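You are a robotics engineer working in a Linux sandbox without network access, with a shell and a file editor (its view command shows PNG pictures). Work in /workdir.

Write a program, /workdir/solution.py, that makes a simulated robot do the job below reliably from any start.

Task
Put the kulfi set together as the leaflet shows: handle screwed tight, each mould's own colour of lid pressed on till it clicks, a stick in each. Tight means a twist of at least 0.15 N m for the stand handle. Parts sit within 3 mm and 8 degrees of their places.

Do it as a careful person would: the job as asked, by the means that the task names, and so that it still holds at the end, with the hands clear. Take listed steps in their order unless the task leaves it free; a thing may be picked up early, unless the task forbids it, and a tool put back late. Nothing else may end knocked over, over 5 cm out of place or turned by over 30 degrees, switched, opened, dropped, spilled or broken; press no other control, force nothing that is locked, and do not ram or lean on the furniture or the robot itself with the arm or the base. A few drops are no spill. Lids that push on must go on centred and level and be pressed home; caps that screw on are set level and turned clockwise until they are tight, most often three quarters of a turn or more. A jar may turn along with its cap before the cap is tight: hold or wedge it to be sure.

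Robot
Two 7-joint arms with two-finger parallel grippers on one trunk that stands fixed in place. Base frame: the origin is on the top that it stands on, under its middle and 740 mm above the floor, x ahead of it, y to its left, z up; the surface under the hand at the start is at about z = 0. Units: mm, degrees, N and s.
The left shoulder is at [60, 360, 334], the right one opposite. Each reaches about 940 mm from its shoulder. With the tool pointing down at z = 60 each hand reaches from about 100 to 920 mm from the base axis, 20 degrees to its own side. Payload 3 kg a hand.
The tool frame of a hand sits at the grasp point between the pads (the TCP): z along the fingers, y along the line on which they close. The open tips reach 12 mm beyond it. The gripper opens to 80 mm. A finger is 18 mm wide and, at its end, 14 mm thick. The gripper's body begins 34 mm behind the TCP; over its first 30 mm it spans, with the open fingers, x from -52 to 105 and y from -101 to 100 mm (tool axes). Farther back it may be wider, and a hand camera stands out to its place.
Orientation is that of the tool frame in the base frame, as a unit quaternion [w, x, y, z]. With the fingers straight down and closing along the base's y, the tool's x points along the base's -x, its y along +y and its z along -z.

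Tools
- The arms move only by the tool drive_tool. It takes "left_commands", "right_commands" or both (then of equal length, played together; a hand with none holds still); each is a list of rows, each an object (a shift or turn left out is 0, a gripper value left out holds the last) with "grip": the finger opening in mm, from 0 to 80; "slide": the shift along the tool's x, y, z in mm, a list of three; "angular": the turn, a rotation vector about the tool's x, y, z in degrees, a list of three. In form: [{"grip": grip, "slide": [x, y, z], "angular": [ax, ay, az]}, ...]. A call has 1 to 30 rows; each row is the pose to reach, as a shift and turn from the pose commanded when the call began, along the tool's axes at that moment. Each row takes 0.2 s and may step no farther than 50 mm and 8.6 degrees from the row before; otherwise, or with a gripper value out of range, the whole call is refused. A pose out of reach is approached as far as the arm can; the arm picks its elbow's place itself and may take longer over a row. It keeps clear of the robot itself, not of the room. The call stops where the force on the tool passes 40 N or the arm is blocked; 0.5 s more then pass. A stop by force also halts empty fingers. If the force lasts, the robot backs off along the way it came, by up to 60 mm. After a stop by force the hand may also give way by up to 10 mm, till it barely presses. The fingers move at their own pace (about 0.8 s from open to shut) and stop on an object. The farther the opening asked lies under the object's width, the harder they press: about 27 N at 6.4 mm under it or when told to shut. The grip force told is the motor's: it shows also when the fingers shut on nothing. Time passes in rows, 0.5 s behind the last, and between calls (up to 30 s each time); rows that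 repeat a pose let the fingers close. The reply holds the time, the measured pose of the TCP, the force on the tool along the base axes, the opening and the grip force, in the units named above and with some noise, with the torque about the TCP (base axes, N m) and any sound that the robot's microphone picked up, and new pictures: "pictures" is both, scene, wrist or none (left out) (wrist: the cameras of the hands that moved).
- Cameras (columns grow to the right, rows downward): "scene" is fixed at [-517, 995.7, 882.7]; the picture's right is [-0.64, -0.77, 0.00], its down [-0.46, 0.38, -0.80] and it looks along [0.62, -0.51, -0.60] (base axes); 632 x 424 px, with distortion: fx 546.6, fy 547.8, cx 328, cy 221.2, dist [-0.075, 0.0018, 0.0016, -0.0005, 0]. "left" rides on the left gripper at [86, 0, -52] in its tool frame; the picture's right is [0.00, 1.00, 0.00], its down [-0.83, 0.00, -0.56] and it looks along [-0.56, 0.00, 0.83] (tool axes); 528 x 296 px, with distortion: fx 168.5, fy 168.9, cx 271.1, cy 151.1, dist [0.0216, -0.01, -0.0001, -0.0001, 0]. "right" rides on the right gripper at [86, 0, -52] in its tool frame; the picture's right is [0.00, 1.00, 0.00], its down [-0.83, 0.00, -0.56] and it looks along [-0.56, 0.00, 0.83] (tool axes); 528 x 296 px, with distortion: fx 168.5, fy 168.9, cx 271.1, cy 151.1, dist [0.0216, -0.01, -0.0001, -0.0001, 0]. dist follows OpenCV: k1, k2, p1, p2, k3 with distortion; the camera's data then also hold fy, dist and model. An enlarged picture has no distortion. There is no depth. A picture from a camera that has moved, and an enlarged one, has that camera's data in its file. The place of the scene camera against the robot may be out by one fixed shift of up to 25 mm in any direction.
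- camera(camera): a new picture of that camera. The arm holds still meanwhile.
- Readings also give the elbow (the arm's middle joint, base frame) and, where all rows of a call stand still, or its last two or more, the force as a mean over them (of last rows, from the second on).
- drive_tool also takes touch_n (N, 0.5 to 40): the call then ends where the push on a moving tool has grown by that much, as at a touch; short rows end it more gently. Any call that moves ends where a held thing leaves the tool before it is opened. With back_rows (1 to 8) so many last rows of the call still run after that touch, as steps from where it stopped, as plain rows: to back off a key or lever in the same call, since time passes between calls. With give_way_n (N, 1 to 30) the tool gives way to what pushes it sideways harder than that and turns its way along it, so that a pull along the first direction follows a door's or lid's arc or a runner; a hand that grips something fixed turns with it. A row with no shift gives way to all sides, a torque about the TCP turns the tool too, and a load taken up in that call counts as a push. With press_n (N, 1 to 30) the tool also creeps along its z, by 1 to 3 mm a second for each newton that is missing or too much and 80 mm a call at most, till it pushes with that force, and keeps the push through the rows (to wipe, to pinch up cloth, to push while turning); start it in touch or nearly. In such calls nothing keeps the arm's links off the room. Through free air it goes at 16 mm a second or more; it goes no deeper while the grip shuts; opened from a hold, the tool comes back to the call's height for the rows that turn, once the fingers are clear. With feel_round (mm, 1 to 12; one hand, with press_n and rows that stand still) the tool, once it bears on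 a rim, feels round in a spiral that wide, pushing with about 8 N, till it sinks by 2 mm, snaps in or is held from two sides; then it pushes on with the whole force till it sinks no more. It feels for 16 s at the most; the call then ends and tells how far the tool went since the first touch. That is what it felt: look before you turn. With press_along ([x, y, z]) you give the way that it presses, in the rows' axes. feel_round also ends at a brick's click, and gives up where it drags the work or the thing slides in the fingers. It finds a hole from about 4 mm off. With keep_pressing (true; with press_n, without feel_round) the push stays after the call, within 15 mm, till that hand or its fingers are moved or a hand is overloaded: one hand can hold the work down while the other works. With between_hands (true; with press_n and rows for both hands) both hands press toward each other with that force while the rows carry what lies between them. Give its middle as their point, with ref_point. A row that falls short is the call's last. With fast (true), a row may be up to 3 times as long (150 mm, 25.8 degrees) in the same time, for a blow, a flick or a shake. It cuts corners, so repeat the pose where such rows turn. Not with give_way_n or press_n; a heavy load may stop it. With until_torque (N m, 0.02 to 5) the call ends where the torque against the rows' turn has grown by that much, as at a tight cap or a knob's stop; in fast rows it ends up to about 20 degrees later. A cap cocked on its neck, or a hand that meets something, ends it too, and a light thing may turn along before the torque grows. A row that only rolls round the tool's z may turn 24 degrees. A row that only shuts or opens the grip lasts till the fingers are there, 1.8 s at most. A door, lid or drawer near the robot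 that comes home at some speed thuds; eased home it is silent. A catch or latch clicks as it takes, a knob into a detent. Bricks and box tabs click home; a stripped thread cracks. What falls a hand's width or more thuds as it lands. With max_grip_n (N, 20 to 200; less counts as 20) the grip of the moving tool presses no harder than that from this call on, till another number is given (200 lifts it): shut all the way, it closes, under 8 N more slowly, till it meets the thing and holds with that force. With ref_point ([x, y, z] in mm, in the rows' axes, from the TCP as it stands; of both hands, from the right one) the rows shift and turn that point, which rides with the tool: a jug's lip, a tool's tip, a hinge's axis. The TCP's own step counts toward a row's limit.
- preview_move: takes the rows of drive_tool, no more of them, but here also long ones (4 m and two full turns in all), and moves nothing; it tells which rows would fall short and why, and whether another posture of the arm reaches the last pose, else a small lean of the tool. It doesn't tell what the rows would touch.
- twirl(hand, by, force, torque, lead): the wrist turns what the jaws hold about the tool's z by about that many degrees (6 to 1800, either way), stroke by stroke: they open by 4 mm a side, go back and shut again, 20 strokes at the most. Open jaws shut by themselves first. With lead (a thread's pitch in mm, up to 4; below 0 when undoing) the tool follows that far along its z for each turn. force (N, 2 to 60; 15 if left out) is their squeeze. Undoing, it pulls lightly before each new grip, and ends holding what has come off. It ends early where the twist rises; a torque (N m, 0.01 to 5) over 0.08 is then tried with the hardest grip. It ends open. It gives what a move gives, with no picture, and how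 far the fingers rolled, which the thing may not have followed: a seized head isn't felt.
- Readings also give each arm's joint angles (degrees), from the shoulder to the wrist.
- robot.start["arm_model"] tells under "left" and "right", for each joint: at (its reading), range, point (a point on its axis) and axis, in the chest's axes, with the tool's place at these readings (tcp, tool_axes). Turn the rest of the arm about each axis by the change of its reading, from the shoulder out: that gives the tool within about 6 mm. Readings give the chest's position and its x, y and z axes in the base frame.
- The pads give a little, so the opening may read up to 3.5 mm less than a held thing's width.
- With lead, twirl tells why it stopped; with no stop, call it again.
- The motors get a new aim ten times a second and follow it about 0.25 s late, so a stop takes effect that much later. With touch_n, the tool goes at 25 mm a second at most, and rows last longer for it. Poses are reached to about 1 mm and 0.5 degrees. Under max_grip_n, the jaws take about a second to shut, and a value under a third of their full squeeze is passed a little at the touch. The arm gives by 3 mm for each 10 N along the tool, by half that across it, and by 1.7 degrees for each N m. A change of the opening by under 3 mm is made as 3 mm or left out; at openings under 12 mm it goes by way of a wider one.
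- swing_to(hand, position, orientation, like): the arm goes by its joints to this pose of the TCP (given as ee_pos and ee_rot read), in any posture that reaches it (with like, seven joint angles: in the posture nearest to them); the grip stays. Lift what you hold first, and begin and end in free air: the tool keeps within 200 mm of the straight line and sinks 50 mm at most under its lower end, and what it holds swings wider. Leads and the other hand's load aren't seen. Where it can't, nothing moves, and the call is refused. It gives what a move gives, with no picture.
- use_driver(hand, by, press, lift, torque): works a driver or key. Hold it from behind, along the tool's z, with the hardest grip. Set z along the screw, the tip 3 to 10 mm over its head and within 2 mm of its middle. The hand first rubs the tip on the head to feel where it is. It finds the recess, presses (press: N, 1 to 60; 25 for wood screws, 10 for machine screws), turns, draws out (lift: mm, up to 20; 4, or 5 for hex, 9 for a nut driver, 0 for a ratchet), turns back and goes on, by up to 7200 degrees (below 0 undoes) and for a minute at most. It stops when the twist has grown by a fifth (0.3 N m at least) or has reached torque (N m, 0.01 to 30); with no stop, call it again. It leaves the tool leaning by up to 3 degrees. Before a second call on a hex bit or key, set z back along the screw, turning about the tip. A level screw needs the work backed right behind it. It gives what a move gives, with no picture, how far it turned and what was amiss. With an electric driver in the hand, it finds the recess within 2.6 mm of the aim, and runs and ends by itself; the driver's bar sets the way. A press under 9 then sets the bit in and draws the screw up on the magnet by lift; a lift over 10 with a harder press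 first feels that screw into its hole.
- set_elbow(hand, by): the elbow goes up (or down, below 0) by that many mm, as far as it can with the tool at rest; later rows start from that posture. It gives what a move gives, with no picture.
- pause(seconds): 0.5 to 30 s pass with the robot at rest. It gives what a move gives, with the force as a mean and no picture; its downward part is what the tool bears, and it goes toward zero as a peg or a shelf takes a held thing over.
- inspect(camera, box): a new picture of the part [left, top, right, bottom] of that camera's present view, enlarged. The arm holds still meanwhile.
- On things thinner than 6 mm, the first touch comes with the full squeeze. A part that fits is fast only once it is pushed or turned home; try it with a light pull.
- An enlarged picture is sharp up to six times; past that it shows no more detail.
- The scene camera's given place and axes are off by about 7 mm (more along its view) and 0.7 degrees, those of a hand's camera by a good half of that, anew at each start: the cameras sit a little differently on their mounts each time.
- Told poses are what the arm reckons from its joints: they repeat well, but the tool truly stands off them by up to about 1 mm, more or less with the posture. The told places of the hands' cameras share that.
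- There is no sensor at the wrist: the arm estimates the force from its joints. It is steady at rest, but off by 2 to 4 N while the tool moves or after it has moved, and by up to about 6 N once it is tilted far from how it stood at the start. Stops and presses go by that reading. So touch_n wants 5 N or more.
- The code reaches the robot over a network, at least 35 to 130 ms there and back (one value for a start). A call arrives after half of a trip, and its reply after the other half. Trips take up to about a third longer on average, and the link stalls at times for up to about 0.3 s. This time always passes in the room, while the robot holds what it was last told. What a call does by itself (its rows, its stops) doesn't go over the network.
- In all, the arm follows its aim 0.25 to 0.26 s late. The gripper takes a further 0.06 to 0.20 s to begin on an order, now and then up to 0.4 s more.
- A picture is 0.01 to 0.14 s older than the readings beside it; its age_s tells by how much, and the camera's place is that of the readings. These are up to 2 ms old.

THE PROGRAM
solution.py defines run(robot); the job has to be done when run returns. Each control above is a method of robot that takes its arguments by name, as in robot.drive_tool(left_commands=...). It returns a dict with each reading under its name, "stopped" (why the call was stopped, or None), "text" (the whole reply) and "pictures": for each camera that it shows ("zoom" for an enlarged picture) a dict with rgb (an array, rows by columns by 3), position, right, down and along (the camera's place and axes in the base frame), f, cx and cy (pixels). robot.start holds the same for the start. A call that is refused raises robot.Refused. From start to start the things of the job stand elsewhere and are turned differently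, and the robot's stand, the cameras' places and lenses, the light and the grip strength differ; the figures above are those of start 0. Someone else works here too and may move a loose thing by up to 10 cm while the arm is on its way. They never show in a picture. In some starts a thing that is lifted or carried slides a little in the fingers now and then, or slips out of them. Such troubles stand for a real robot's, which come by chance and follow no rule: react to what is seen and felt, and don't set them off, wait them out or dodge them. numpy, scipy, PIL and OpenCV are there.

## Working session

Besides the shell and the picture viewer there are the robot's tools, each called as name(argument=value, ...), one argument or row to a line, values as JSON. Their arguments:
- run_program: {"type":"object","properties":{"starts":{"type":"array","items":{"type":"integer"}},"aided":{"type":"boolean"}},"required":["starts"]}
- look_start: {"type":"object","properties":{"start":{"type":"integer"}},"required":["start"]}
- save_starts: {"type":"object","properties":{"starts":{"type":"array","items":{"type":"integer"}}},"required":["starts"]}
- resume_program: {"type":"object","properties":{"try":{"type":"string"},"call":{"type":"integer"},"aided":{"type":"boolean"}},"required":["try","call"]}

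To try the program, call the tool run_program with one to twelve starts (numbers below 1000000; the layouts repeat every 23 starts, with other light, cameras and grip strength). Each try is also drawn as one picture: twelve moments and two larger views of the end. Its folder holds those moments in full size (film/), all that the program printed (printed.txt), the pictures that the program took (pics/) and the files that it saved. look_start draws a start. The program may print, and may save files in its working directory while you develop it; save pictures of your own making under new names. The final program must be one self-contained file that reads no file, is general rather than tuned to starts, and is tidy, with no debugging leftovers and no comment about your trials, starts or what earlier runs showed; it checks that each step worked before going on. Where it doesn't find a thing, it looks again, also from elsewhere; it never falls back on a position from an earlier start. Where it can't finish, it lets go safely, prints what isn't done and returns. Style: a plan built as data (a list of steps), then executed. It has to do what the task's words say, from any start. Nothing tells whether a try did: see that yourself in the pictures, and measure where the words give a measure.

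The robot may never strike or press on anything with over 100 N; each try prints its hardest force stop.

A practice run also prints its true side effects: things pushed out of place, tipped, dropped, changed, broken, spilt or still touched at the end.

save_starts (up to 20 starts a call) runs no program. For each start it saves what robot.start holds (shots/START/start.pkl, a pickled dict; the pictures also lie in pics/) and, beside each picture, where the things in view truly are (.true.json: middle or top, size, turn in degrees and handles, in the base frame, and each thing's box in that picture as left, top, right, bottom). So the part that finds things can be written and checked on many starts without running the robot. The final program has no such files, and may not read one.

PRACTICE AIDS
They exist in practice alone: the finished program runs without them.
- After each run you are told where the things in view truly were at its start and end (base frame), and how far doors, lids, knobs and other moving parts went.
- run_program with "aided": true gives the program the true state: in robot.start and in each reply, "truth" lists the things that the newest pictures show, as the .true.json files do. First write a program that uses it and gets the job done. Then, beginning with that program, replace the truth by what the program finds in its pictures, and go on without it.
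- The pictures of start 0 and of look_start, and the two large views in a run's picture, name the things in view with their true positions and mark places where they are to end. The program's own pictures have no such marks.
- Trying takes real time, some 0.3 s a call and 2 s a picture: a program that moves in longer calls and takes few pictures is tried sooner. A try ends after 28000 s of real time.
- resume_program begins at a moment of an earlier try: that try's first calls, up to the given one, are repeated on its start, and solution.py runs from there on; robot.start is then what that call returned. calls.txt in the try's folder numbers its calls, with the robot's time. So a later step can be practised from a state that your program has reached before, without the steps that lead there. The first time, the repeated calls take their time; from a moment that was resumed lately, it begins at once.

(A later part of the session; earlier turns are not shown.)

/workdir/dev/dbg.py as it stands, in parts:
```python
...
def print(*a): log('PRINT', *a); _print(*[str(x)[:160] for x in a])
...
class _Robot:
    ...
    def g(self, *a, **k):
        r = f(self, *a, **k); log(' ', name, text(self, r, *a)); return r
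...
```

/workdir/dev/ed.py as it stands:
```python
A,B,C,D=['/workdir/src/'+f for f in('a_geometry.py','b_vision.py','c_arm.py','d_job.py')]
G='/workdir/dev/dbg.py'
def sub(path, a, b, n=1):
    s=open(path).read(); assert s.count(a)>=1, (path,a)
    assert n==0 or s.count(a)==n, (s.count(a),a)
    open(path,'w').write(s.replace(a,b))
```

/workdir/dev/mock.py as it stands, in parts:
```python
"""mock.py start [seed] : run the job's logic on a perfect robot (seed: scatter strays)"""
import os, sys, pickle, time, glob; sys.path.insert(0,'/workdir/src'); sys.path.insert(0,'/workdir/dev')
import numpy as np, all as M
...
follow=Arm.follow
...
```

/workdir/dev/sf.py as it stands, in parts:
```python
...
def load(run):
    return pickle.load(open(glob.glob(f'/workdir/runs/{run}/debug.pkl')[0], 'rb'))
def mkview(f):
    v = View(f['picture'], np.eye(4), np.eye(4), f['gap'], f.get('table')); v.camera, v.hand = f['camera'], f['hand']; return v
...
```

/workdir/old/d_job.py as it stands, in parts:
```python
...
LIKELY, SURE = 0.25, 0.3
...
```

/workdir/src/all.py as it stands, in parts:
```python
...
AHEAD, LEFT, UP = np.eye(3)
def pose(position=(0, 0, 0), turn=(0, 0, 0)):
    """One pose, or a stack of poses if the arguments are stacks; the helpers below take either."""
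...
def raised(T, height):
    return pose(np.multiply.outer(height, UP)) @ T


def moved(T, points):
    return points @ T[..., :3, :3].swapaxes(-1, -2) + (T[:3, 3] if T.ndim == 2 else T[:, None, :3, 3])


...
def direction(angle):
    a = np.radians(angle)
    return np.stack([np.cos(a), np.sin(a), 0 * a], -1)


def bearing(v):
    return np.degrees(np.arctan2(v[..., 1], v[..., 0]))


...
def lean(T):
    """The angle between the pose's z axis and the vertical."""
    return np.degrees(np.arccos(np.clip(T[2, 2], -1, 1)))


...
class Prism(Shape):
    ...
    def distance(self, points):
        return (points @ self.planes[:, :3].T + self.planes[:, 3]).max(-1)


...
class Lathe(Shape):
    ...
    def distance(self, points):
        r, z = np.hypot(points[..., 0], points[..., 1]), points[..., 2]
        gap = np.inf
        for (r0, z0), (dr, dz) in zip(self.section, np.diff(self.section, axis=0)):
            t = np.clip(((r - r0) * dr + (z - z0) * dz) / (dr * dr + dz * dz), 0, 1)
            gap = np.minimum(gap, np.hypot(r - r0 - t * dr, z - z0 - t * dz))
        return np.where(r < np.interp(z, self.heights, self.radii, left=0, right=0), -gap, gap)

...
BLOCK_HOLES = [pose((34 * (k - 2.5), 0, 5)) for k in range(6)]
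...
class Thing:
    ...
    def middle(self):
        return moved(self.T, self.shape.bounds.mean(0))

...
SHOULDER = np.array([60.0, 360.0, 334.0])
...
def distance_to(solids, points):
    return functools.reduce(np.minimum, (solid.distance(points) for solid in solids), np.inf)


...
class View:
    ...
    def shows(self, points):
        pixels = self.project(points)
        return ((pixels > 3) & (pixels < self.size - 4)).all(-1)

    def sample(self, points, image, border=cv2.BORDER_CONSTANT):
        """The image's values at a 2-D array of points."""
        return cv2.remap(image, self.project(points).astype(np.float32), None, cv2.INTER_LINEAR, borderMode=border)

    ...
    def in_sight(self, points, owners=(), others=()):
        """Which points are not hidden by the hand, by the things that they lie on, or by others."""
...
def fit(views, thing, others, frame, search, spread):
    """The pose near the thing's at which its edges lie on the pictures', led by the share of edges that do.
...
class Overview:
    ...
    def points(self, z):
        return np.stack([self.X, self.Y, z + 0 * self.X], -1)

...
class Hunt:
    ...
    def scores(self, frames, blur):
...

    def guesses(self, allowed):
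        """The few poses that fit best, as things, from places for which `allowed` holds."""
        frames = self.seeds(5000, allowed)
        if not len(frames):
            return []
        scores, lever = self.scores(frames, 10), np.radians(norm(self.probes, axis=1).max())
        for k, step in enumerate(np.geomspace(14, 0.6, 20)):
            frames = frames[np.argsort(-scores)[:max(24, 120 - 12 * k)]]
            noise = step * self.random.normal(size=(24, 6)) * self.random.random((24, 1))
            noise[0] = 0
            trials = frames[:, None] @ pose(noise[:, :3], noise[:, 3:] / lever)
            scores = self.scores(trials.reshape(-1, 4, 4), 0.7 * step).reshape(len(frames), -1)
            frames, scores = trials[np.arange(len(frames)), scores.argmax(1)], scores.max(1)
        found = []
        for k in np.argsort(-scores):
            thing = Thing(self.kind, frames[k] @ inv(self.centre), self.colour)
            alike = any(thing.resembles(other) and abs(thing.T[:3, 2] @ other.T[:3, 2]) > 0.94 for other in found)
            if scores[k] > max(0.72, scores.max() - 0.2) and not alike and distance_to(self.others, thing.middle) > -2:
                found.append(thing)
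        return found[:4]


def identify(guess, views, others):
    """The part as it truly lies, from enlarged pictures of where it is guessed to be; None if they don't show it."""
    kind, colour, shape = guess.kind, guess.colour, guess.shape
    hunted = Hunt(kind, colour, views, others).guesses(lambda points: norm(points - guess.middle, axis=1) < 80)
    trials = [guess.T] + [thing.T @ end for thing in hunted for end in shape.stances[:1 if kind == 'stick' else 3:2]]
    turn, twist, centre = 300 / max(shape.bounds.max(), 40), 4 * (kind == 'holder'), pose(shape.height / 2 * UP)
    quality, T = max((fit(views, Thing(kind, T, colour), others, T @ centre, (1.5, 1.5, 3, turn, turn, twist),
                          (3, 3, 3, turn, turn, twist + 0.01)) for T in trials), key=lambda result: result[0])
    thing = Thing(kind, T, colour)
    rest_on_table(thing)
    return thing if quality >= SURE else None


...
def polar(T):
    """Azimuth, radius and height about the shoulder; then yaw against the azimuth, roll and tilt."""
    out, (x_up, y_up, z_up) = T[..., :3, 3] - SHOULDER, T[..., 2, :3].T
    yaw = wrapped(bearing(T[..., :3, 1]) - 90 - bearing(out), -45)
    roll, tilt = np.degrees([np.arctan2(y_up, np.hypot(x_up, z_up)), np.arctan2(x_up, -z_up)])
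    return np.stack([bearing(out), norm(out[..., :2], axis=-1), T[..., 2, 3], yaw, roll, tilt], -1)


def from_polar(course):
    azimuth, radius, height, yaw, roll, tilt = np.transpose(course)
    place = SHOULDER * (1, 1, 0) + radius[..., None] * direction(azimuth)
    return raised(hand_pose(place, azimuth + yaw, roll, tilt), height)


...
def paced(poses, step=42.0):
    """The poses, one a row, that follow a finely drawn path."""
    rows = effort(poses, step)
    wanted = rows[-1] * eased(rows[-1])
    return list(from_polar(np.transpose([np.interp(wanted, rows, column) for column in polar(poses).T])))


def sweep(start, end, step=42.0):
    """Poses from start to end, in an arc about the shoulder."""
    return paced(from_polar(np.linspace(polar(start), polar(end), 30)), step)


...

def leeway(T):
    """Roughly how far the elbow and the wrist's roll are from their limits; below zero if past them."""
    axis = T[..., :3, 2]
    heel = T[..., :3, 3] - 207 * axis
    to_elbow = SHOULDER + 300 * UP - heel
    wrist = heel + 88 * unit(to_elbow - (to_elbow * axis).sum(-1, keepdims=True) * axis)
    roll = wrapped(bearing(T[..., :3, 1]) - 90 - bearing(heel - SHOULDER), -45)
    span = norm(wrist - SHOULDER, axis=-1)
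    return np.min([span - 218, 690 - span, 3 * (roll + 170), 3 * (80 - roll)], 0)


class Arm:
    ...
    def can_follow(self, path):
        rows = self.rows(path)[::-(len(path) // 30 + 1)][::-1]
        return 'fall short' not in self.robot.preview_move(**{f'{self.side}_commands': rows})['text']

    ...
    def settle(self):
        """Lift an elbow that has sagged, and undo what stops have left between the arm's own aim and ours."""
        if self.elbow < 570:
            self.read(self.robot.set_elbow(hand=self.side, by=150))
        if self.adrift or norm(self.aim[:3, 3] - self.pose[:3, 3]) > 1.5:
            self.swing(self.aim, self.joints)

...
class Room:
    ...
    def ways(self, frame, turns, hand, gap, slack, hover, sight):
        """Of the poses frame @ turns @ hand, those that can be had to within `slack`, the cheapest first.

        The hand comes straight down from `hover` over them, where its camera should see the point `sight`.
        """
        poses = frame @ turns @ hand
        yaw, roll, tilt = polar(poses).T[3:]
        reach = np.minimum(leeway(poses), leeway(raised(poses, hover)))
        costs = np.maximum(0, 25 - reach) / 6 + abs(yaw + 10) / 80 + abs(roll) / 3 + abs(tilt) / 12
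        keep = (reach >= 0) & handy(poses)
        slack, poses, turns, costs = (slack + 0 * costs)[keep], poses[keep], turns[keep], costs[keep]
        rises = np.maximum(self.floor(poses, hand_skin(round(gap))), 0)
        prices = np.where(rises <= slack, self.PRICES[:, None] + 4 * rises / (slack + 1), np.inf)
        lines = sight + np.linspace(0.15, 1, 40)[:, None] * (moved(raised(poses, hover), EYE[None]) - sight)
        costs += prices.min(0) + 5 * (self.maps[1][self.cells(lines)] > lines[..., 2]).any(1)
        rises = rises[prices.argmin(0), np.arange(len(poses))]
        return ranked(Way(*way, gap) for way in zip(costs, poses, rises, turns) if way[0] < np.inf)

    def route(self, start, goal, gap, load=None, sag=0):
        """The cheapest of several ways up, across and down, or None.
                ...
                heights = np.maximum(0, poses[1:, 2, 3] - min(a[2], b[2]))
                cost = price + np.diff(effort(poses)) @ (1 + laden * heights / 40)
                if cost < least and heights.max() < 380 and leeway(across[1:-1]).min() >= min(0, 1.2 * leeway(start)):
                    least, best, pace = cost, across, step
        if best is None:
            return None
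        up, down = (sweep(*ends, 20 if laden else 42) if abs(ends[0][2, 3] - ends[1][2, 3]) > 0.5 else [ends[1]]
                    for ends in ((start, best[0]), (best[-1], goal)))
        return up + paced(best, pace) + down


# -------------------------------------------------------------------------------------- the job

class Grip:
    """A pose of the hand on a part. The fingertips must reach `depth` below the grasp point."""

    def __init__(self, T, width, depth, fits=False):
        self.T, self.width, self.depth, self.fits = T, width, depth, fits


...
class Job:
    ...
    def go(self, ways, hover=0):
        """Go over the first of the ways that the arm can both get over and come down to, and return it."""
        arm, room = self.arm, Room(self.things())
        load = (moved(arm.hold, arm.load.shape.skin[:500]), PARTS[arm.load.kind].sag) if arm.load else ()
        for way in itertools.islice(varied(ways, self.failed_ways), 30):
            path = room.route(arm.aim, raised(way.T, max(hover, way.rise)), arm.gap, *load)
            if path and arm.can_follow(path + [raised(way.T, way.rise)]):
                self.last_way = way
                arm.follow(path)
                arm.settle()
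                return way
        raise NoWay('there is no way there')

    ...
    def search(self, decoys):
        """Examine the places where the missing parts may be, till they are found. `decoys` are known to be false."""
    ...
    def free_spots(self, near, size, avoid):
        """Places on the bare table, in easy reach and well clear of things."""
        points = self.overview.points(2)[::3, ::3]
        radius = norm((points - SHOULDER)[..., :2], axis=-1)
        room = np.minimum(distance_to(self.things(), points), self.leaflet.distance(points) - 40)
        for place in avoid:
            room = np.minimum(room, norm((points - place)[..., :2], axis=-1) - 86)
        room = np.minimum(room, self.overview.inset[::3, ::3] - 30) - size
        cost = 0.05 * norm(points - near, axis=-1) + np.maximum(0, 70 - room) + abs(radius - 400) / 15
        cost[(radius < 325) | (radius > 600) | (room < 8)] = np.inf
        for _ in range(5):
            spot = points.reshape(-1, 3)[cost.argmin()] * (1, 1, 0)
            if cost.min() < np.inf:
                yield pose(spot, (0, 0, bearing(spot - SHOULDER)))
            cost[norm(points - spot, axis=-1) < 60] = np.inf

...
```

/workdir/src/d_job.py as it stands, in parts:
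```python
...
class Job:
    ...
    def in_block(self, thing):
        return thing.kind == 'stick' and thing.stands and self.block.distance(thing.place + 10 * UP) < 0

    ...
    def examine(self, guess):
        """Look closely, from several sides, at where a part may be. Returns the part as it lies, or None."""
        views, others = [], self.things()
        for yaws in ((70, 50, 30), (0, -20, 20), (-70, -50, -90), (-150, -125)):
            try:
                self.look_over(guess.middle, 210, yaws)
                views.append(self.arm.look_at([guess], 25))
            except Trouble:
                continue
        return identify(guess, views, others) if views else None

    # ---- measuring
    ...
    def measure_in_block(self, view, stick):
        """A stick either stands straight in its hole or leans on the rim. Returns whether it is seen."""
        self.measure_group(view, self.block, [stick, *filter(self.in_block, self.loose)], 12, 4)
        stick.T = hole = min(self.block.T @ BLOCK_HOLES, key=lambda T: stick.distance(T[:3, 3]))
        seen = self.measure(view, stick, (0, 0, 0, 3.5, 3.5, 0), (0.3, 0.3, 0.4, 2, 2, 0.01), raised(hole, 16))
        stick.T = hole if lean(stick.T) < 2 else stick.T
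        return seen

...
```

```bash
cd /workdir; python3 - <<'E'
import pickle,re,glob,collections
out=pickle.load(open(sorted(glob.glob('runs/*/gate.pkl'))[-1],'rb'))
T=collections.defaultdict(dict)
for r,z,yaw,tilt,c,l,t in out:
    m=re.search(r'\(row (\d+): ([^;]*)',t)
    T[yaw,tilt][r,z]=f'ok{c:3.0f}/{l:<3.0f}' if not m else f"{m[1]:>2}{'B' if 'body' in m[2] else 'J'+m[2][6] if 'joint' in m[2] else '?':2}/{l:<4.0f}"
for (yaw,tilt),d in sorted(T.items()):
    print('yaw',yaw,'tilt',tilt)
    for r in (170,200,230,260):
        if any(k[0]==r for k in d): print('  ',r,' '.join(f"{d.get((r,z),'.'):9}" for z in (220,280,340,400,460)))
E
```

```text
yaw -135 tilt -15
   170 .         ok 41/-10 ok 55/40  ok 55/74  ok 55/74 
   200 .         ok 27/9   ok 27/55  ok 27/78  ok 27/78 
yaw -135 tilt 0
   170 .         .         ok 53/10  ok 78/67  ok 78/105
   200 .         .         ok 48/23  ok 48/77  ok 48/105
   230 .         ok 19/-9  ok 19/38  ok 19/90  ok 19/105
yaw -135 tilt 15
   170 .         .         14B /-12  ok 89/43  ok 89/100
   200 .         .         ok 61/-5  ok 61/49  ok 61/105
   230 .         .         ok 33/7   ok 33/59  ok 33/113
yaw -135 tilt 30
   170 .         .         13B /-10  ok 88/35  ok 95/83 
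   200 .         .         14B /-11  ok 66/34  ok 66/82 
   230 .         .         25J1/-7   ok 37/37  ok 37/86 
   260 .         .         ok 10/1   ok 10/45  ok 10/93 
yaw -90 tilt -30
   170 .         .         ok 28/26  ok 63/76  ok 63/127
   200 .         ok 26/-7  ok 34/36  ok 34/84  ok 34/134
yaw -90 tilt -15
   170 .         .         ok 35/16  ok 69/70  ok 69/126
   200 .         ok 26/-21 ok 39/27  ok 39/80  ok 39/134
   230 .         ok 10/-3  ok 10/42  ok 10/92  ok 10/144
yaw -90 tilt 0
   170 .         .         ok 41/10  ok 73/67  ok 73/125
   200 .         .         ok 43/23  ok 43/77  ok 43/133
   230 .         ok 13/-9  ok 13/38  ok 13/90  ok 13/144
yaw -90 tilt 15
   170 .         .         ok 36/16  ok 70/70  ok 70/126
   200 .         ok 26/-21 ok 40/27  ok 40/80  ok 40/134
   230 .         ok 10/-3  ok 10/42  ok 10/92  ok 10/144
yaw -90 tilt 30
   170 .         .         ok 29/26  ok 64/76  ok 64/127
   200 .         ok 26/-7  ok 34/36  ok 34/84  ok 34/134
yaw -45 tilt -30
   170 .         .         12B /-10  ok 72/35  ok 95/83 
   200 .         .         14B /-11  ok 66/34  ok 66/82 
   230 .         .         ok 38/-7  ok 38/37  ok 38/86 
   260 .         .         ok 10/1   ok 10/45  ok 10/93 
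yaw -45 tilt -15
   170 .         .         14B /-12  ok 90/43  ok 90/100
   200 .         .         ok 62/-5  ok 62/49  ok 62/105
   230 .         .         ok 32/7   ok 32/59  ok 32/113
yaw -45 tilt 0
   170 .         .         ok 53/10  ok 77/67  ok 77/125
   200 .         .         ok 48/23  ok 48/77  ok 48/133
   230 .         ok 20/-9  ok 20/38  ok 20/90  ok 20/144
yaw -45 tilt 15
   170 .         ok 41/-10 ok 61/40  ok 62/93  ok 62/148
   200 .         ok 32/9   ok 32/55  ok 32/106 ok 32/159
yaw -45 tilt 30
   170 ok 18/-12 ok 18/24  ok 18/67  ok 18/116 ok 18/167
yaw 0 tilt -30
   170 .         .         .         13J2/-16  14J2/43  
   200 .         .         .         14J2/-16  ok120/44 
   230 10J2/12   .         .         ok 81/-11 ok 90/48 
   260 .         .         .         ok 60/-1  ok 60/55 
yaw 0 tilt -15
   170 .         .         .         ok 85/27  ok135/87 
   200 .         .         14J2/-25  ok 91/33  ok105/91 
   230 .         .         ok 60/-13 ok 75/42  ok 75/99 
   260 .         .         ok 45/2   ok 45/54  ok 45/109
yaw 0 tilt 0
   170 .         .         ok 51/10  ok109/67  ok120/125
   200 .         .         ok 64/23  ok 91/77  ok 91/133
   230 .         ok 53/-9  ok 61/38  ok 61/90  ok 61/144
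   260 ok 31/-22 ok 31/12  ok 31/56  ok 31/105 ok 31/157
yaw 0 tilt 15
   170 .         ok 27/0   ok 53/49  ok 53/102 ok 53/157
   200 ok 23/-17 ok 23/21  ok 23/66  ok 23/116 ok 24/169
yaw 45 tilt -30
   170 .         .         13J2/-10  ok 70/-6  ok 96/-6 
   200 .         .         14B /-11  ok 66/15  ok 66/15 
   230 .         .         25J1/-7   ok 37/30  ok 37/30 
   260 .         .         ok 11/1   ok 11/41  ok 11/41 
yaw 45 tilt -15
   170 .         .         14J2/-12  ok 90/43  ok 90/57 
   200 .         .         ok 61/-5  ok 61/49  ok 61/66 
   230 .         .         ok 33/7   ok 33/59  ok 33/72 
yaw 45 tilt 0
   170 .         .         ok 53/10  ok 78/67  ok 78/105
   200 .         .         ok 48/23  ok 48/77  ok 48/105
   230 .         ok 18/-9  ok 18/38  ok 18/90  ok 18/105
yaw 45 tilt 15
   170 .         ok 41/-10 ok 52/40  ok 52/93  ok 52/136
   200 .         ok 24/9   ok 24/55  ok 24/106 ok 25/132
```

```bash
cd /workdir && python3 - <<'E'
import sys; sys.path.insert(0,'/workdir/dev')
from ed import *
sub(C, '''def leeway(T):''', '''def behind_pole(T):
    """Whether the hand's body has gone past the gap between the arm's foot and the pole."""
    return bearing(T[..., :3, 3] - 150 * T[..., :3, 2] - SHOULDER) < bearing(-SHOULDER)


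def leeway(T):''')
sub(C, "+ abs(roll) / 3 + abs(tilt) / 12\n", "+ abs(roll) / 3 + abs(tilt) / 12\n        costs += 4 * behind_pole(poses)\n")
sub(C, '''        return up + paced(best, pace) + down
''', '''        return up + paced(best, pace) + down

    def routes(self, start, goal, *hand):
        """The direct route and, near the pole, one that passes high through the gap there; None for a blocked one."""
        yield self.route(start, goal, *hand)
        if min(polar(start)[0], polar(goal)[0]) < -60:
            first, last = (from_polar((-137 if behind_pole(T) else -62, 210, 335, np.clip(polar(T)[3], -135, 45), 0, 0))
                           for T in (start, goal))
            there, back = self.route(start, first, *hand), self.route(last, goal, *hand)
            yield there and back and there + sweep(first, last, 28) + back
''')
sub(D, '''            path = room.route(arm.aim, raised(way.T, max(hover, way.rise)), arm.gap, *load)
            if path and arm.can_follow(path + [raised(way.T, way.rise)]):
                self.last_way = way
                arm.follow(path)
                arm.settle()
                return way
''', '''            for path in room.routes(arm.aim, raised(way.T, max(hover, way.rise)), arm.gap, *load):
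                if path and arm.can_follow(path + [raised(way.T, way.rise)]):
                    self.last_way = way
                    arm.follow(path)
                    arm.settle()
                    return way
''')
sub(D, "cost[(radius < 325) | (radius > 600) | (room < 8)] = np.inf", "cost[(radius < 325) | (radius > 600) | (room < 8) | (points[..., 0] < 100)] = np.inf")
E
dev/build 1; (OMP_NUM_THREADS=1 python3 dev/mock.py 11 0 v > /tmp/m11.txt 2>&1 & OMP_NUM_THREADS=1 python3 dev/mock.py 10 0 v > /tmp/m10.txt 2>&1; wait); sed -n '/put a stick in lid 1/,$p' /tmp/m11.txt | cut -c1-250 | head -40; echo; sed -n '/put a stick in lid 1/,$p' /tmp/m10.txt | cut -c1-250 | head -40
```

```text
1749 src/all.py
put a stick in lid 1
    go [-111.  246.  109.  -12.    0.   18.] cost 194.9 rise 0.0 0 t=746
    go [-12. 365. 115. -72.   0.  18.] cost 3.7 rise 16.8 None t=767
put a stick in lid 2
    go [-106.  219.  109.  -17.    0.   36.] cost 194.5 rise 0.0 0 t=790
    go [-11. 419. 115. -19.   0.  36.] cost 4.7 rise 17.7 None t=813
put a stick in lid 3
    go [-100.  195.  109.  -35.    0.   45.] cost 196.2 rise 0.0 0 t=837
    go [ -4. 441. 115.  -8.   0.  45.] cost 5.3 rise 17.6 None t=863
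put a stick in lid 4
    go [-91. 174. 109.  16.   0.  45.] cost 195.2 rise 0.0 0 t=880
    go [  3. 412. 115.  27.   0.  45.] cost 5.8 rise 17.6 None t=899
put a stick in lid 5
    go [-81. 157. 109.   6.   0.  45.] cost 196.1 rise 0.0 0 t=918
    go [  3. 356. 115.  87.   0.  45.] cost 6.5 rise 17.6 None t=938
put a stick in lid 6
    go [-69. 147. 109.  -6.   0.  45.] cost 195.1 rise 0.0 0 t=957
    go [ -5. 329. 115. -91.   0.  45.] cost 8.0 rise 19.6 None t=975
take the hand clear
    go [ 30. 400. 320.   0.   0.  15.] cost 0.0 rise 0.0 None t=992
11 t=992 cpu=33 worst 4.6 at calibrate the camera rows 3125 stand [444. 330.   0.] {'slips': 0, 'set': 3, 'room': 0, 'slide': 1, 'fail': 0} {}

put a stick in lid 1
    go [-114.  332.  109.   24.    0.   -0.] cost 191.8 rise 0.0 0 t=774
    go [-24. 375. 115. -84.  -0.   0.] cost 2.3 rise 15.9 None t=796
put a stick in lid 2
    go [-113.  299.  109.  -61.    0.    9.] cost 192.4 rise 0.0 0 t=819
    go [-21. 427. 115.  -9.   0.   9.] cost 2.1 rise 15.8 None t=844
put a stick in lid 3
    go [-111.  266.  109.   -3.    0.   18.] cost 193.7 rise 0.0 0 t=868
    go [-13. 440. 115. -11.  -0.  18.] cost 3.0 rise 16.8 None t=893
put a stick in lid 4
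    go [-109.  233.  109.  -53.    0.   36.] cost 195.5 rise 0.0 0 t=917
    go [ -8. 404. 115.  38.  -0.  36.] cost 5.1 rise 17.7 None t=945
put a stick in lid 5
    go [-106.  201.  109.  -20.    0.   36.] cost 194.9 rise 0.0 0 t=969
    go [ -9. 348. 115.  87.   0.  36.] cost 6.5 rise 8.7 None t=995
put a stick in lid 6
    go [-103.  169.  109. -143.    0.  -45.] cost 192.4 rise 0.0 0 t=1020
    go [-18. 332. 115.  -6.   0. -45.] cost 5.3 rise 17.2 None t=1043
take the hand clear
    go [ 30. 400. 320.   0.   0.  15.] cost 0.0 rise 0.0 None t=1061
10 t=1061 cpu=35 worst 5.0 at calibrate the camera rows 3389 stand [432. 258.   0.] {'slips': 0, 'set': 4, 'room': 0, 'slide': 1, 'fail': 0} {}
```

```bash
cd /workdir && python3 - <<'E'
import sys; sys.path.insert(0,'/workdir/dev')
from ed import *
sub(B, '''            if scores[k] > max(0.72, scores.max() - 0.2) and not alike and distance_to(self.others, thing.middle) > -2:
                found.append(thing)
''', '''            if scores[k] > max(0.72, scores.max() - 0.2) and not alike and self.has_room(thing):
                found.append(thing)
''')
sub(B, '''    def guesses(self, allowed):
        """The few poses''', '''    def has_room(self, thing):
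        """Whether the thing could be there. Only the block is solid; the other things may hold part of it."""
        blocks = [other for other in self.others if other.kind == 'block']
        return distance_to(self.others, thing.middle) > -2 and np.min(distance_to(blocks, thing.skin)) > -5

    def guesses(self, allowed):
        """The few poses''')
E
dev/build 1; cat > /tmp/t.py <<'E'
import sys; sys.path.insert(0,'/workdir/dev')
from sf import *
import all as M
Q=[]
f0=M.fit
def fit_(*a): r=f0(*a); Q.append(r[0]); return r
M.fit=fit_
NAME={'mould':'kulfi mould','lid':'mould lid','handle':'stand handle','stick':'bamboo stick','holder':'mould holder'}
for p in sorted(glob.glob('/workdir/runs/02[1-5]*/debug.pkl')):
    D=pickle.load(open(p,'rb'))
    for k,e in enumerate(D.get('exams',[])):
        if not e['views'] or e['guess'][0]!='stick': continue
        Q.clear(); g=Thing(*e['guess']); r=M.identify(g,[mkview(v) for v in e['views']],[Thing(*t) for t in e['others']])
        L=[t for t in e['truth'] or [] if t['name']==NAME[g.kind]]; c=(r or g).middle
        t=min(L,key=lambda t:norm(t['centre']-c)) if L else None
        print(p.split('/')[-2],k,len(e['views']),np.round(Q,2).tolist(),r and (r.middle.round(),round(lean(r.T))),t and (round(norm(t['centre']-c)),t['tilt']))
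E
python3 /tmp/t.py
```

```text
1754 src/all.py
024_start14 0 4 [0.55, 0.56] (array([286., -34.,   3.]), 90) (0, 90)
025_start2 4 4 [0.65, 0.48, 0.33] (array([353., 171.,  74.]), 2) (1, 2)
025_start2 5 4 [0.07, 0.1] None (54, 0)
025_start2 6 3 [0.27, 0.25, 0.3, 0.21, 0.18] (array([-65., 139.,  98.]), 15) (31, 3)
025_start2 7 4 [0.69, 0.7] (array([522., 336.,   3.]), 90) (1, 90)
025_start2 8 4 [0.05] None (57, 1)
025_start2 9 2 [0.48, 0.16, 0.24, 0.2, 0.3] (array([  9., 144.,  62.]), 0) (5, 3)
025_start2 10 4 [0.06] None (56, 1)
025_start2 11 3 [0.26, 0.42, 0.28, 0.32, 0.2] (array([-13., 116.,  39.]), 90) (41, 4)
025_start2 12 4 [0.06] None (56, 1)
025_start2 13 2 [0.22, 0.13, 0.18, 0.43, 0.23] (array([ 13., 169.,  75.]), 30) (31, 3)
025_start2 14 3 [0.09, 0.19, 0.14, 0.15, 0.16] None (65, 4)
025_start2 15 3 [0.05, 0.23, 0.2, 0.24] None (104, 4)
025_start2 16 1 [0.1, 0.33, 0.37, 0.34, 0.42] (array([-26., 125., 101.]), 152) (47, 4)
025_start2 17 3 [0.07, 0.13, 0.17, 0.19, 0.22] None (66, 4)
025_start2 18 3 [0.07, 0.14, 0.22, 0.23, 0.2] None (103, 4)
025_start2 19 4 [0.11, 0.19, 0.23, 0.22, 0.2] None (146, 4)
```

```bash
cd /workdir && python3 - <<'E'
import sys; sys.path.insert(0,'/workdir/dev')
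from ed import *
sub(B, "    return thing if quality >= SURE else None\n", "    return thing if quality >= (0.46 if kind == 'stick' else SURE) else None  # any straight edge fits half a stick\n")
sub(D, '''        return identify(guess, views, others) if views else None
''', '''        if self.in_block(guess):
            return guess if any(self.measure_in_block(view, guess) for view in views) else None
        return identify(guess, views, others) if views else None
''')
E
dev/build 99; grep -n "stray" src/d_job.py; cat > /tmp/sc1.py <<'E'
RESUME = ('025_start11', 6, 'put a stick in lid 1')
E
cat dev/sc_resume.py >> /tmp/sc1.py; dev/build 99 /tmp/sc1.py
```

```text
1756 src/all.py
239:                    found.stray = True
426:        thing.T, thing.stray = way.T @ arm.hold, True
466:            ways = [way._replace(cost=way.cost + cost_of_fitting(way.grip) + 9 * DETOUR * (not thing.stray))
1756 src/all.py
```

resume_program(
  try="025_start11",
  call=708,
  aided=true,
)

```text
start 11: the program ran to its end; ended at 2172 s after 587 calls; force stops 0; side effects: none; picture: runs/031_start11/film.png
truly, at the start (base frame, mm): kulfi stand base middle [356.0, 348.0, 37.0], turned -126.0 degrees; mould holder middle [459.0, 152.0, 11.0], turned -120.0 degrees; kulfi mould middle [412.0, 576.0, 43.0], turned -144.0 degrees; bamboo stick middle [112.0, 219.0, 67.0], turned -147.0 degrees; kulfi mould middle [460.0, 508.0, 43.0], turned -120.0 degrees; bamboo stick middle [84.0, 201.0, 67.0], turned -147.0 degrees; kulfi mould middle [564.0, 529.0, 43.0], turned -129.0 degrees; bamboo stick middle [55.0, 182.0, 67.0], turned -147.0 degrees; kulfi mould middle [710.0, 392.0, 43.0], turned -138.0 degrees; bamboo stick middle [26.0, 164.0, 67.0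], turned -147.0 degrees; kulfi mould middle [618.0, 616.0, 43.0], turned -107.0 degrees; bamboo stick middle [-2.0, 146.0, 67.0], turned -147.0 degrees; kulfi mould middle [649.0, 465.0, 43.0], turned -102.0 degrees; bamboo stick middle [-31.0, 127.0, 67.0], turned -147.0 degrees; stand handle middle [490.0, 568.0, 44.0], turned -154.0 degrees; mould lid middle [215.0, 226.0, 10.0], turned -148.0 degrees
truly, at the end (base frame, mm): kulfi stand base middle [447.0, 338.0, 37.0], turned -126.0 degrees; mould holder middle [447.0, 337.0, 55.0], turned -66.0 degrees; kulfi mould middle [479.0, 382.0, 49.0], turned 123.0 degrees; bamboo stick middle [112.0, 219.0, 67.0], turned -148.0 degrees; kulfi mould middle [423.0, 388.0, 49.0], turned -140.0 degrees; bamboo stick middle [83.0, 200.0, 67.0], turned -148.0 degrees; kulfi mould middle [391.0, 343.0, 49.0], turned 149.0 degrees; bamboo stick middle [406.0, 328.0, 51.0], turned -43.0 degrees; kulfi mould middle [414.0, 292.0, 49.0], turned -119.0 degrees; bamboo stick middle [501.0, 332.0, 73.0], turned -89.0 degrees; kulfi mould middle [469.0, 286.0, 49.0], turned -137.0 degrees; bamboo stick middle [470.0, 287.0, 73.0], turned -52.0 degrees; kulfi mould middle [502.0, 332.0, 49.0], turned -67.0 degrees; bamboo stick middle [415.0, 291.0, 73.0], turned -76.0 degrees; stand handle middle [447.0, 338.0, 110.0], turned -155.0 degrees; mould lid middle [414.0, 292.0, 91.0], turned 158.0 degrees
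put a stick in lid 4: the stick is not in its place
put a stick in lid 4: the fingers missed the stick
put a stick in lid 4: the fingers missed the stick
put a stick in lid 4: the fingers missed the stick
solution.py:537: RuntimeWarning: overflow encountered in multiply
  gap = self.CELL * cv2.distanceTransform((~inside).astype(np.uint8), cv2.DIST_L2, 5)
solution.py:539: RuntimeWarning: invalid value encountered in divide
  kernel = (inside / inside.sum() - around / around.sum()).astype(np.float32)
put a stick in lid 4: the fingers missed the stick
put a stick in lid 4: the stick is not where it was
put a stick in lid 4: the fingers missed the stick
put a stick in lid 4: the stick is not where it was
Not done: put a stick in lid 4; put a stick in lid 5; put a stick in lid 6; take the hand clear
```

```bash
cd /workdir; dev/lg 031_start11 0 9999 170 | head -120
```

```text
1105 STEP #2 restore cpu 0
1105 restored ['base', 'holder', 'handle', ('mould', 0), ('mould', 1), ('mould', 2), ('mould', 3), ('mould', 4), ('mould', 5), ('lid', 0), ('lid', 1), ('lid', 2), ('lid',
1105 STEP #2 put a stick in lid 1 cpu 0
1121 go [-112 247 108 -47 0 27] cost 194.7 e656
1122 fit0 #9 block q=0.78 d=[1.9 -3.9 -0.1] [0 0 -1.4] 
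1122 fit1 #9 stick q=0.74 d=[0 0.1 0 ] [0.3 0 0 ] | err [-0.4 1.4 0.4] tilt 0/0
1129 descend -1.1
1132 take_hold stick [-31 129 67] lean 0 gap 5.5 moves 0
1145 go [-11 358 114 -85 0 27] cost 4.9 rise 18.8 e631
1145 fit2 #18 stick q=0.46 d=[0.2 -0.6 -6.8] [-0.1 -0.5 0 ] | err [-0.6 -1.6 -6.2] tilt 0/1
1145 fit3 #19 pink lid q=0.59 d=[0.9 -1.1 -0.1] [0 0 0.] | err [-0.4 -0.2 0 ] tilt 0/0
1154 descend 18.3
1157 fit4 #25 stick q=0.71 d=[1.3 0 0 ] [1.4 -0.4 0 ] | err [-0.9 2.3 -0.1] tilt 1/1
1157 STEP #25 put a stick in lid 2 cpu 3
1170 go [-106 223 108 -26 0 27] cost 195.1 e647
1171 fit5 #30 block q=0.79 d=[-0.3 0.8 -0.2] [0 0 -0.] 
1171 fit6 #30 stick q=0.72 d=[0 0 -0.1] [0.3 0 0 ] | err [-0.7 0.9 0.2] tilt 0/0
1178 descend -1.3
1181 take_hold stick [-3 147 67] lean 0 gap 5.5 moves 0
1193 go [-10 414 114 -26 0 27] cost 4.2 rise 19.1 e651
1193 fit7 #39 stick q=0.67 d=[0.1 0 -5.3] [0 -0.5 0 ] | err [0.3 -0.4 -4.9] tilt 0/1
1193 fit8 #40 green lid q=0.77 d=[1 -1.6 0 ] [0 0 -0.] 
1203 descend 19.0
1206 fit9 #46 stick q=0.59 d=[0.2 0.7 0 ] [-0.1 0 0 ] | err [-1.1 0.6 0.1] tilt 0/0
1206 STEP #46 put a stick in lid 3 cpu 4
1212 go [-100 198 108 29 0 45] cost 194.9 e660
1213 fit10 #50 block q=0.69 d=[0.7 1.4 -0.2] [0 0 -0.] 
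1213 fit11 #50 stick q=0.39 d=[-0.1 -0.1 0 ] [-4.2 1.1 0 ] | err [-0.3 4.6 -0.1] tilt 0/4
1219 descend -1.3
1222 take_hold stick [26 170 67] lean 4 gap 5.5 moves 0
1232 go [-3 441 114 -8 0 45] cost 5.5 rise 19.4 e611
1232 fit12 #59 stick q=0.46 d=[-0.5 0.8 -26.2] [-0.7 0.1 0 ] 
1232 fit13 #60 yellow lid q=0.92 d=[0.8 -2.5 0 ] [0 0 -0.] 
1235 go [-4 443 140 -8 1 45] cost 4.0 e616
1235 fit14 #63 stick q=0.66 d=[0.8 0.5 -3.3] [-0.3 0.1 0 ] 
1235 fit15 #64 yellow lid q=0.92 d=[0.2 -0.3 -0.1] [0 0 -0.] 
1247 descend -6.8
1249 fit16 #71 stick q=0.59 d=[0.6 0.8 0 ] [0 1.3 0 ] | err [0.8 -0.9 0 ] tilt 3/1
1249 STEP #71 put a stick in lid 4 cpu 6
1254 go [-91 176 108 19 0 45] cost 195.2 e660
1255 fit17 #75 block q=0.92 d=[-1.8 -0.9 -0.2] [0 0 -0.] 
1255 fit18 #75 stick q=0.47 d=[-0.5 -0.1 0 ] [-3.3 3.3 0 ] | err [-0.5 3.7 -0.2] tilt 0/5
1262 descend -1.9
1265 take_hold stick [55 187 67] lean 5 gap 5.5 moves 0
1274 go [3 420 114 21 0 45] cost 5.9 rise 19.9 e622
1274 fit19 #83 stick q=0.37 d=[1.7 1.3 5.5] [-0.1 0 0 ] | err [-2.6 -0.2 5.9] tilt 4/0
1274 fit20 #84 pink lid q=0.87 d=[0 -1.4 0 ] [0 0 -0.] 
1278 #87 stop row 4: z 203.3 F [0.1, 0.4, 2.3] gap 5.5
1278 descend 94.9
1284 go [3 419 108 21 0 45] cost 6.4 rise 25.4 e622
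1284 fit21 #92 stick q=0.69 d=[1.5 0.5 4.3] [-0.9 0.4 0 ] | err [-0.7 0.6 10.6] tilt 5/1
1284 fit22 #93 pink lid q=0.93 d=[0.1 0.1 0 ] [0 0 0.] 
1287 #95 force [0.8, -0.4, 11.5] twist -0.04 grip 19.2 z 202.7
1288 #96 stop row 6: z 200.1 F [1.2, -0.9, 5.5] gap 5.5
1288 descend 96.0
1293 go [3 418 104 27 1 45] cost 7.1 rise 30.0 e624
1293 fit23 #101 stick q=0.50 d=[0.1 -0.1 -1.2] [-0.2 0.1 0 ] | err [1.2 0.6 6.2] tilt 8/0
1293 fit24 #102 pink lid q=0.93 d=[0.2 -0.3 0 ] [0 0 0.] 
1298 #105 stop row 5: z 199.8 F [0.6, -0.5, 2.4] gap 5.5
1298 descend 94.5
1303 go [3 418 105 27 1 45] cost 7.0 rise 28.9 e625
1303 fit25 #110 stick q=0.50 d=[-0.2 -0.2 0.7] [-0.2 0.3 0 ] | err [2 0.8 6.1] tilt 9/0
1303 fit26 #111 pink lid q=0.93 d=[-0.1 -0.2 0 ] [0 0 0.] 
1308 #114 stop row 8: z 193.1 F [-0.2, 1.1, 1.0] gap 5.5
1308 descend 88.5
1313 go [3 418 105 27 1 44] cost 7.1 rise 29.6 e625
1313 fit27 #119 stick q=0.51 d=[0.2 0 1.7] [-0.1 0.1 0 ] | err [2.9 1.6 7.5] tilt 11/0
1313 fit28 #120 pink lid q=0.87 d=[0.1 0.1 0 ] [0 0 0.] 
1318 #123 stop row 7: z 193.0 F [0.9, -0.8, 0.5] gap 5.5
1318 descend 90.2
1323 go [3 418 103 27 1 44] cost 7.3 rise 31.4 e625
1323 fit29 #128 stick q=0.49 d=[-0.1 0.1 0.8] [0 0.6 0 ] | err [3.2 1.5 8.2] tilt 11/0
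1323 fit30 #129 pink lid q=0.91 d=[0 0.1 0 ] [0 0 -0.] 
1328 #132 stop row 8: z 191.8 F [0.6, -1.0, 3.0] gap 5.5
1328 descend 89.7
1333 go [3 418 102 27 1 44] cost 7.3 rise 32.3 e626
1333 fit31 #137 stick q=0.43 d=[0.1 0 1.2] [-0.2 0.3 0 ] | err [4.5 1.8 9.3] tilt 14/0
1333 fit32 #138 pink lid q=0.82 d=[0.5 0.2 0 ] [0 0 0.] 
1338 #141 stop row 8: z 190.7 F [0.0, -1.0, 0.9] gap 5.5
1338 descend 89.8
1344 go [3 419 101 27 1 43] cost 7.5 rise 33.5 e626
1344 fit33 #146 stick q=0.38 d=[0.1 0.2 2.4] [-0.1 0.2 0 ] | err [6.5 3.2 11 ] tilt 17/0
1344 fit34 #147 pink lid q=0.83 d=[-0.2 0.3 0 ] [0 0 -0.] 
1351 #150 stop row 22: z 141.3 F [0.7, -0.9, 3.1] gap 5.5
1351 descend 42.8
1354 fit35 #153 stick q=0.13 d=[-1.1 -0.7 0 ] [4.3 -7.5 0 ] 
1354 PRINT put a stick in lid 4: the stick is not in its place
1361 go [70 340 320 0 0 35] cost 0.0 e643
1368 go [30 400 320 0 0 15] cost 0.0 e659
1371 go [5 340 320 0 0 38] cost 0.0 e658
1374 go [-40 400 320 0 0 15] cost 0.0 e646
1379 go [-62 340 320 0 0 35] cost 0.0 e660
1383 go [-62 340 320 -70 0 20] cost 0.0 e646
1383 check_stock 0 missing {('stick', 'wood'): 1} l-(653,-29) bw(39,174) bw(447,338)
1393 go [2 408 206 31 0 0] cost 0.5 e659
1396 go [3 406 206 0 0 0] cost 0.1 e659
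1399 go [5 410 206 -51 0 0] cost 0.5 e658
1403 go [5 428 206 -127 0 0] cost 1.5 e655
1403 fit36 #189 stick q=0.07 d=[-2 2.7 -2.5] [-1.6 -1.2 0 ] 
1403 identify0 stick [479 384 73] lean 0 4 views -> None
1410 go [-76 237 171 34 0 45] cost 4.3 e659
1419 go [-87 225 189 16 0 30] cost 6.8 e651
1431 go [-113 216 171 -49 0 45] cost 8.2 e650
1431 fit37 #200 block q=0.94 d=[0.7 0.4 0.1] [0 0 -0.1] 
1431 fit38 #200 stick q=0.18 d=[0.1 0 0 ] [2 0.3 0 ] 
1431 fit39 #200 block q=1.00 d=[0.1 0.1 -0.1] [0 0 -0.] 
1431 fit40 #200 stick q=0.50 d=[0 0 -0.1] [0.6 0.6 0 ] 
1443 go [-3 382 160 0 0 0] cost 5.4 rise 5.3 e659
1443 fit41 #204 holder q=0.65 d=[0.2 0.2 -0.1] [0 0 -0.] | err [-0.2 1.1 0.2] tilt 0/0 yaw -0.7
1443 STEP #204 put a stick in lid 4 cpu 20
1448 go [-92 176 108 13 0 45] cost 15.1 e658
1452 fit42 #208 block q=0.98 d=[-1 -0.2 -0.1] [0 0 0.1] 
1452 fit43 #208 stick q=0.52 d=[0 0.1 0 ] [-3.3 2.6 0 ] 
1459 descend -1.5
1462 PRINT put a stick in lid 4: the fingers missed the stick
1468 go [-62 340 320 -70 0 20] cost 0.0 e648
1473 go [-62 340 320 0 0 35] cost 0.0 e660
1476 go [-40 400 320 0 0 15] cost 0.0 e661
1479 go [5 340 320 0 0 38] cost 0.0 e658
1482 go [30 400 320 0 0 15] cost 0.0 e653
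```

```bash
cd /workdir && python3 dev/sf.py /tmp/a.png 4 480 031_start11:11n,11,18n,18,40n,40,43n,43,12,14,19,21,2,7,33,35
```

```text
(no output)
```

View /tmp/a.png

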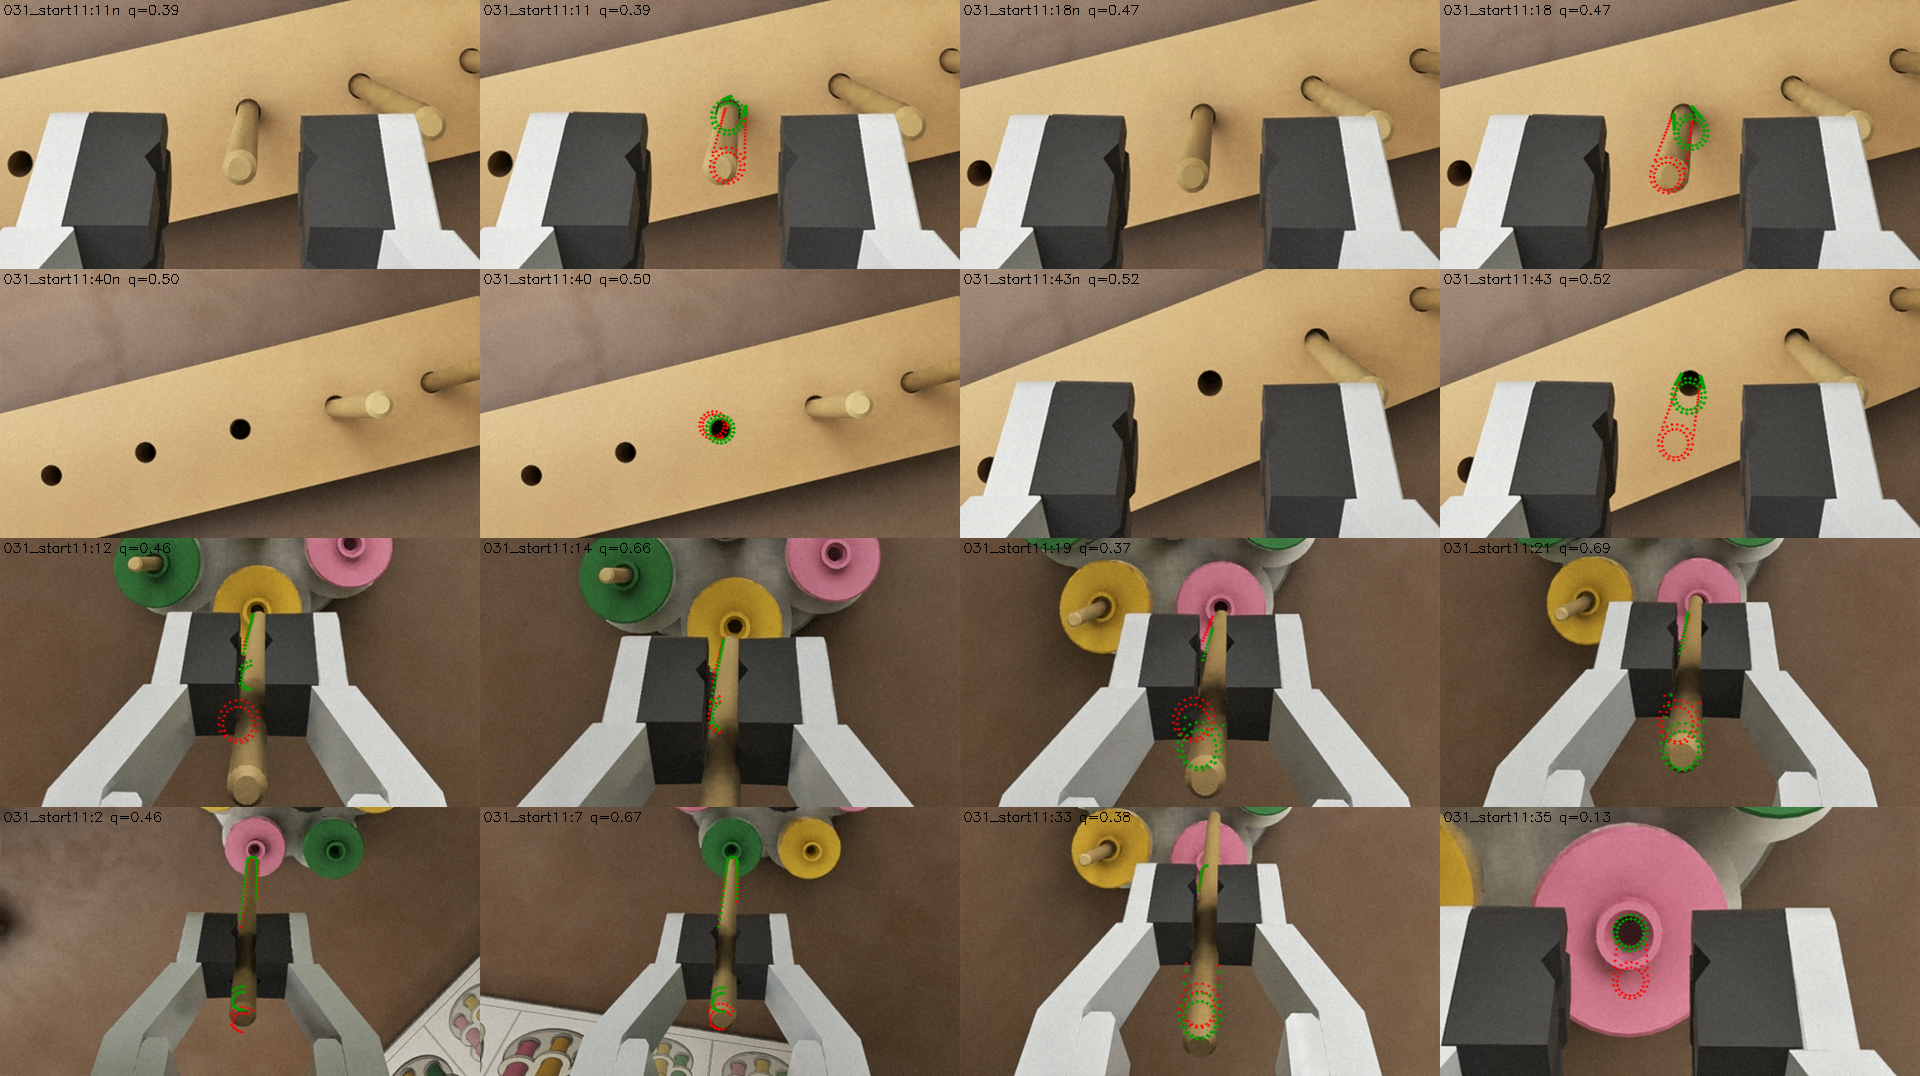

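```bash
cd /workdir && cat > /tmp/t.py <<'E'
import sys; sys.path.insert(0,'/workdir/dev')
from sf import *
E,F=[],[]
for run in ('025_start2','024_start0','024_start9','024_start14','031_start11'):
    D=load(run)
    for k,f in enumerate(D['fits']):
        oth=[Thing(*t) for t in f['others']]; st=Thing(*f['thing'])
        if run[:3]=='031':
            if st.kind!='block': continue
            b=st; b.T=f['after']; T=b.T
        else:
            if f['thing'][0]!='stick' or f['search'][0] not in (8,10,12) : continue
            b=[t for t in oth if t.kind=='block'][0]; b.colour='wood'
            if b.distance(st.place)>0: continue
        v=mkview(f['views'][0])
        if run[:3]!='031': q,T=fit([v],b,[t for t in oth if t is not b],pose(st.place),(12,12,0,0,0,4),(12,12,0.4,0.02,0.02,4))
        row=[]
        for h in T@BLOCK_HOLES:
            c=moved(h,33*UP); P=c+np.array([r*direction(np.arange(0,360,30)) for r in (1.5,10)])
            vis=v.shows(c) and v.in_sight(c[None]).all()
            L=v.sample(P,v.image).mean(-1)
            row.append(f'{np.median(L[0])/np.median(L[1]):.2f}' if vis else ' -- ')
        print(run,k,*row)
E
python3 /tmp/t.py 2>&1 | head -60
```

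```text
025_start2 152 0.36 0.52  --   --   --   -- 
025_start2 163 0.09 0.45 0.61  --   --   -- 
025_start2 167  --  0.08 0.41 0.56  --   -- 
025_start2 199  --   --   --  1.11 1.06  -- 
025_start2 204  --   --   --  0.10 0.48 0.48
025_start2 212  --   --   --  0.09 0.45 0.49
025_start2 245  --  0.09 0.08 0.07 0.58  -- 
024_start0 72 0.48 0.53 0.90  --   --   -- 
024_start0 76 0.66 0.19 0.75  --   --   -- 
024_start0 80  --  0.10 0.54 0.89  --   -- 
024_start0 84  --   --  0.09 0.55  --   -- 
024_start0 88  --   --   --   --  0.64  -- 
024_start0 92  --   --   --   --   --  0.68
024_start9 101 0.35 0.38 0.39 0.41 0.75  -- 
024_start9 105 0.37 0.43 0.46 0.10  --   -- 
024_start9 109  --  0.40 0.10 0.10 0.40 0.69
024_start9 113  --   --  0.12 0.11 0.11 0.40
024_start9 117 0.37 0.50 0.09  --   --   -- 
024_start9 121 0.41 0.09  --   --   --   -- 
024_start14 70  --   --  0.39 0.36 0.32 0.36
024_start14 92  --  0.95 0.89 0.59 0.41 0.08
024_start14 96 0.99 0.99 0.63 0.42 0.09  -- 
024_start14 100 0.98 0.69 0.45 0.09  --   -- 
024_start14 104 0.76 0.48 0.10  --   --   -- 
024_start14 108 0.42 0.11  --   --   --   -- 
031_start11 0 0.42 0.63  --   --   --   -- 
031_start11 5 0.10 0.56 0.83  --   --   -- 
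031_start11 10  --   --  0.51  --   --   -- 
031_start11 17  --   --   --  0.66  --  0.79
031_start11 37 0.10 0.10 0.10 0.10 0.45 0.48
031_start11 39  --  0.11 0.08 0.03 0.95 0.74
031_start11 42  --   --   --  0.09 0.84 1.69
031_start11 50 0.09 0.10 0.10 0.09 0.44 0.51
031_start11 52  --  0.09 0.09 0.03 0.91 0.72
031_start11 55  --   --   --  0.03  --   -- 
031_start11 58  --  0.10 0.09 0.03 0.87 0.75
031_start11 61  --   --   --  0.02  --   -- 
031_start11 64  --  0.10 0.08 0.03 0.89 0.74
031_start11 67  --   --   --  0.04  --   -- 
031_start11 75  --  0.12 0.09 0.03 0.96 0.76
031_start11 78  --   --  0.09 0.10 0.44 0.38
031_start11 87  --  0.10 0.08 0.04 0.90 1.36
031_start11 90  --  0.10  --  0.07  --   -- 
031_start11 94  --  0.11 0.09 0.02 0.90 0.70
031_start11 97  --  0.12 0.08 0.09 0.82 0.76
```

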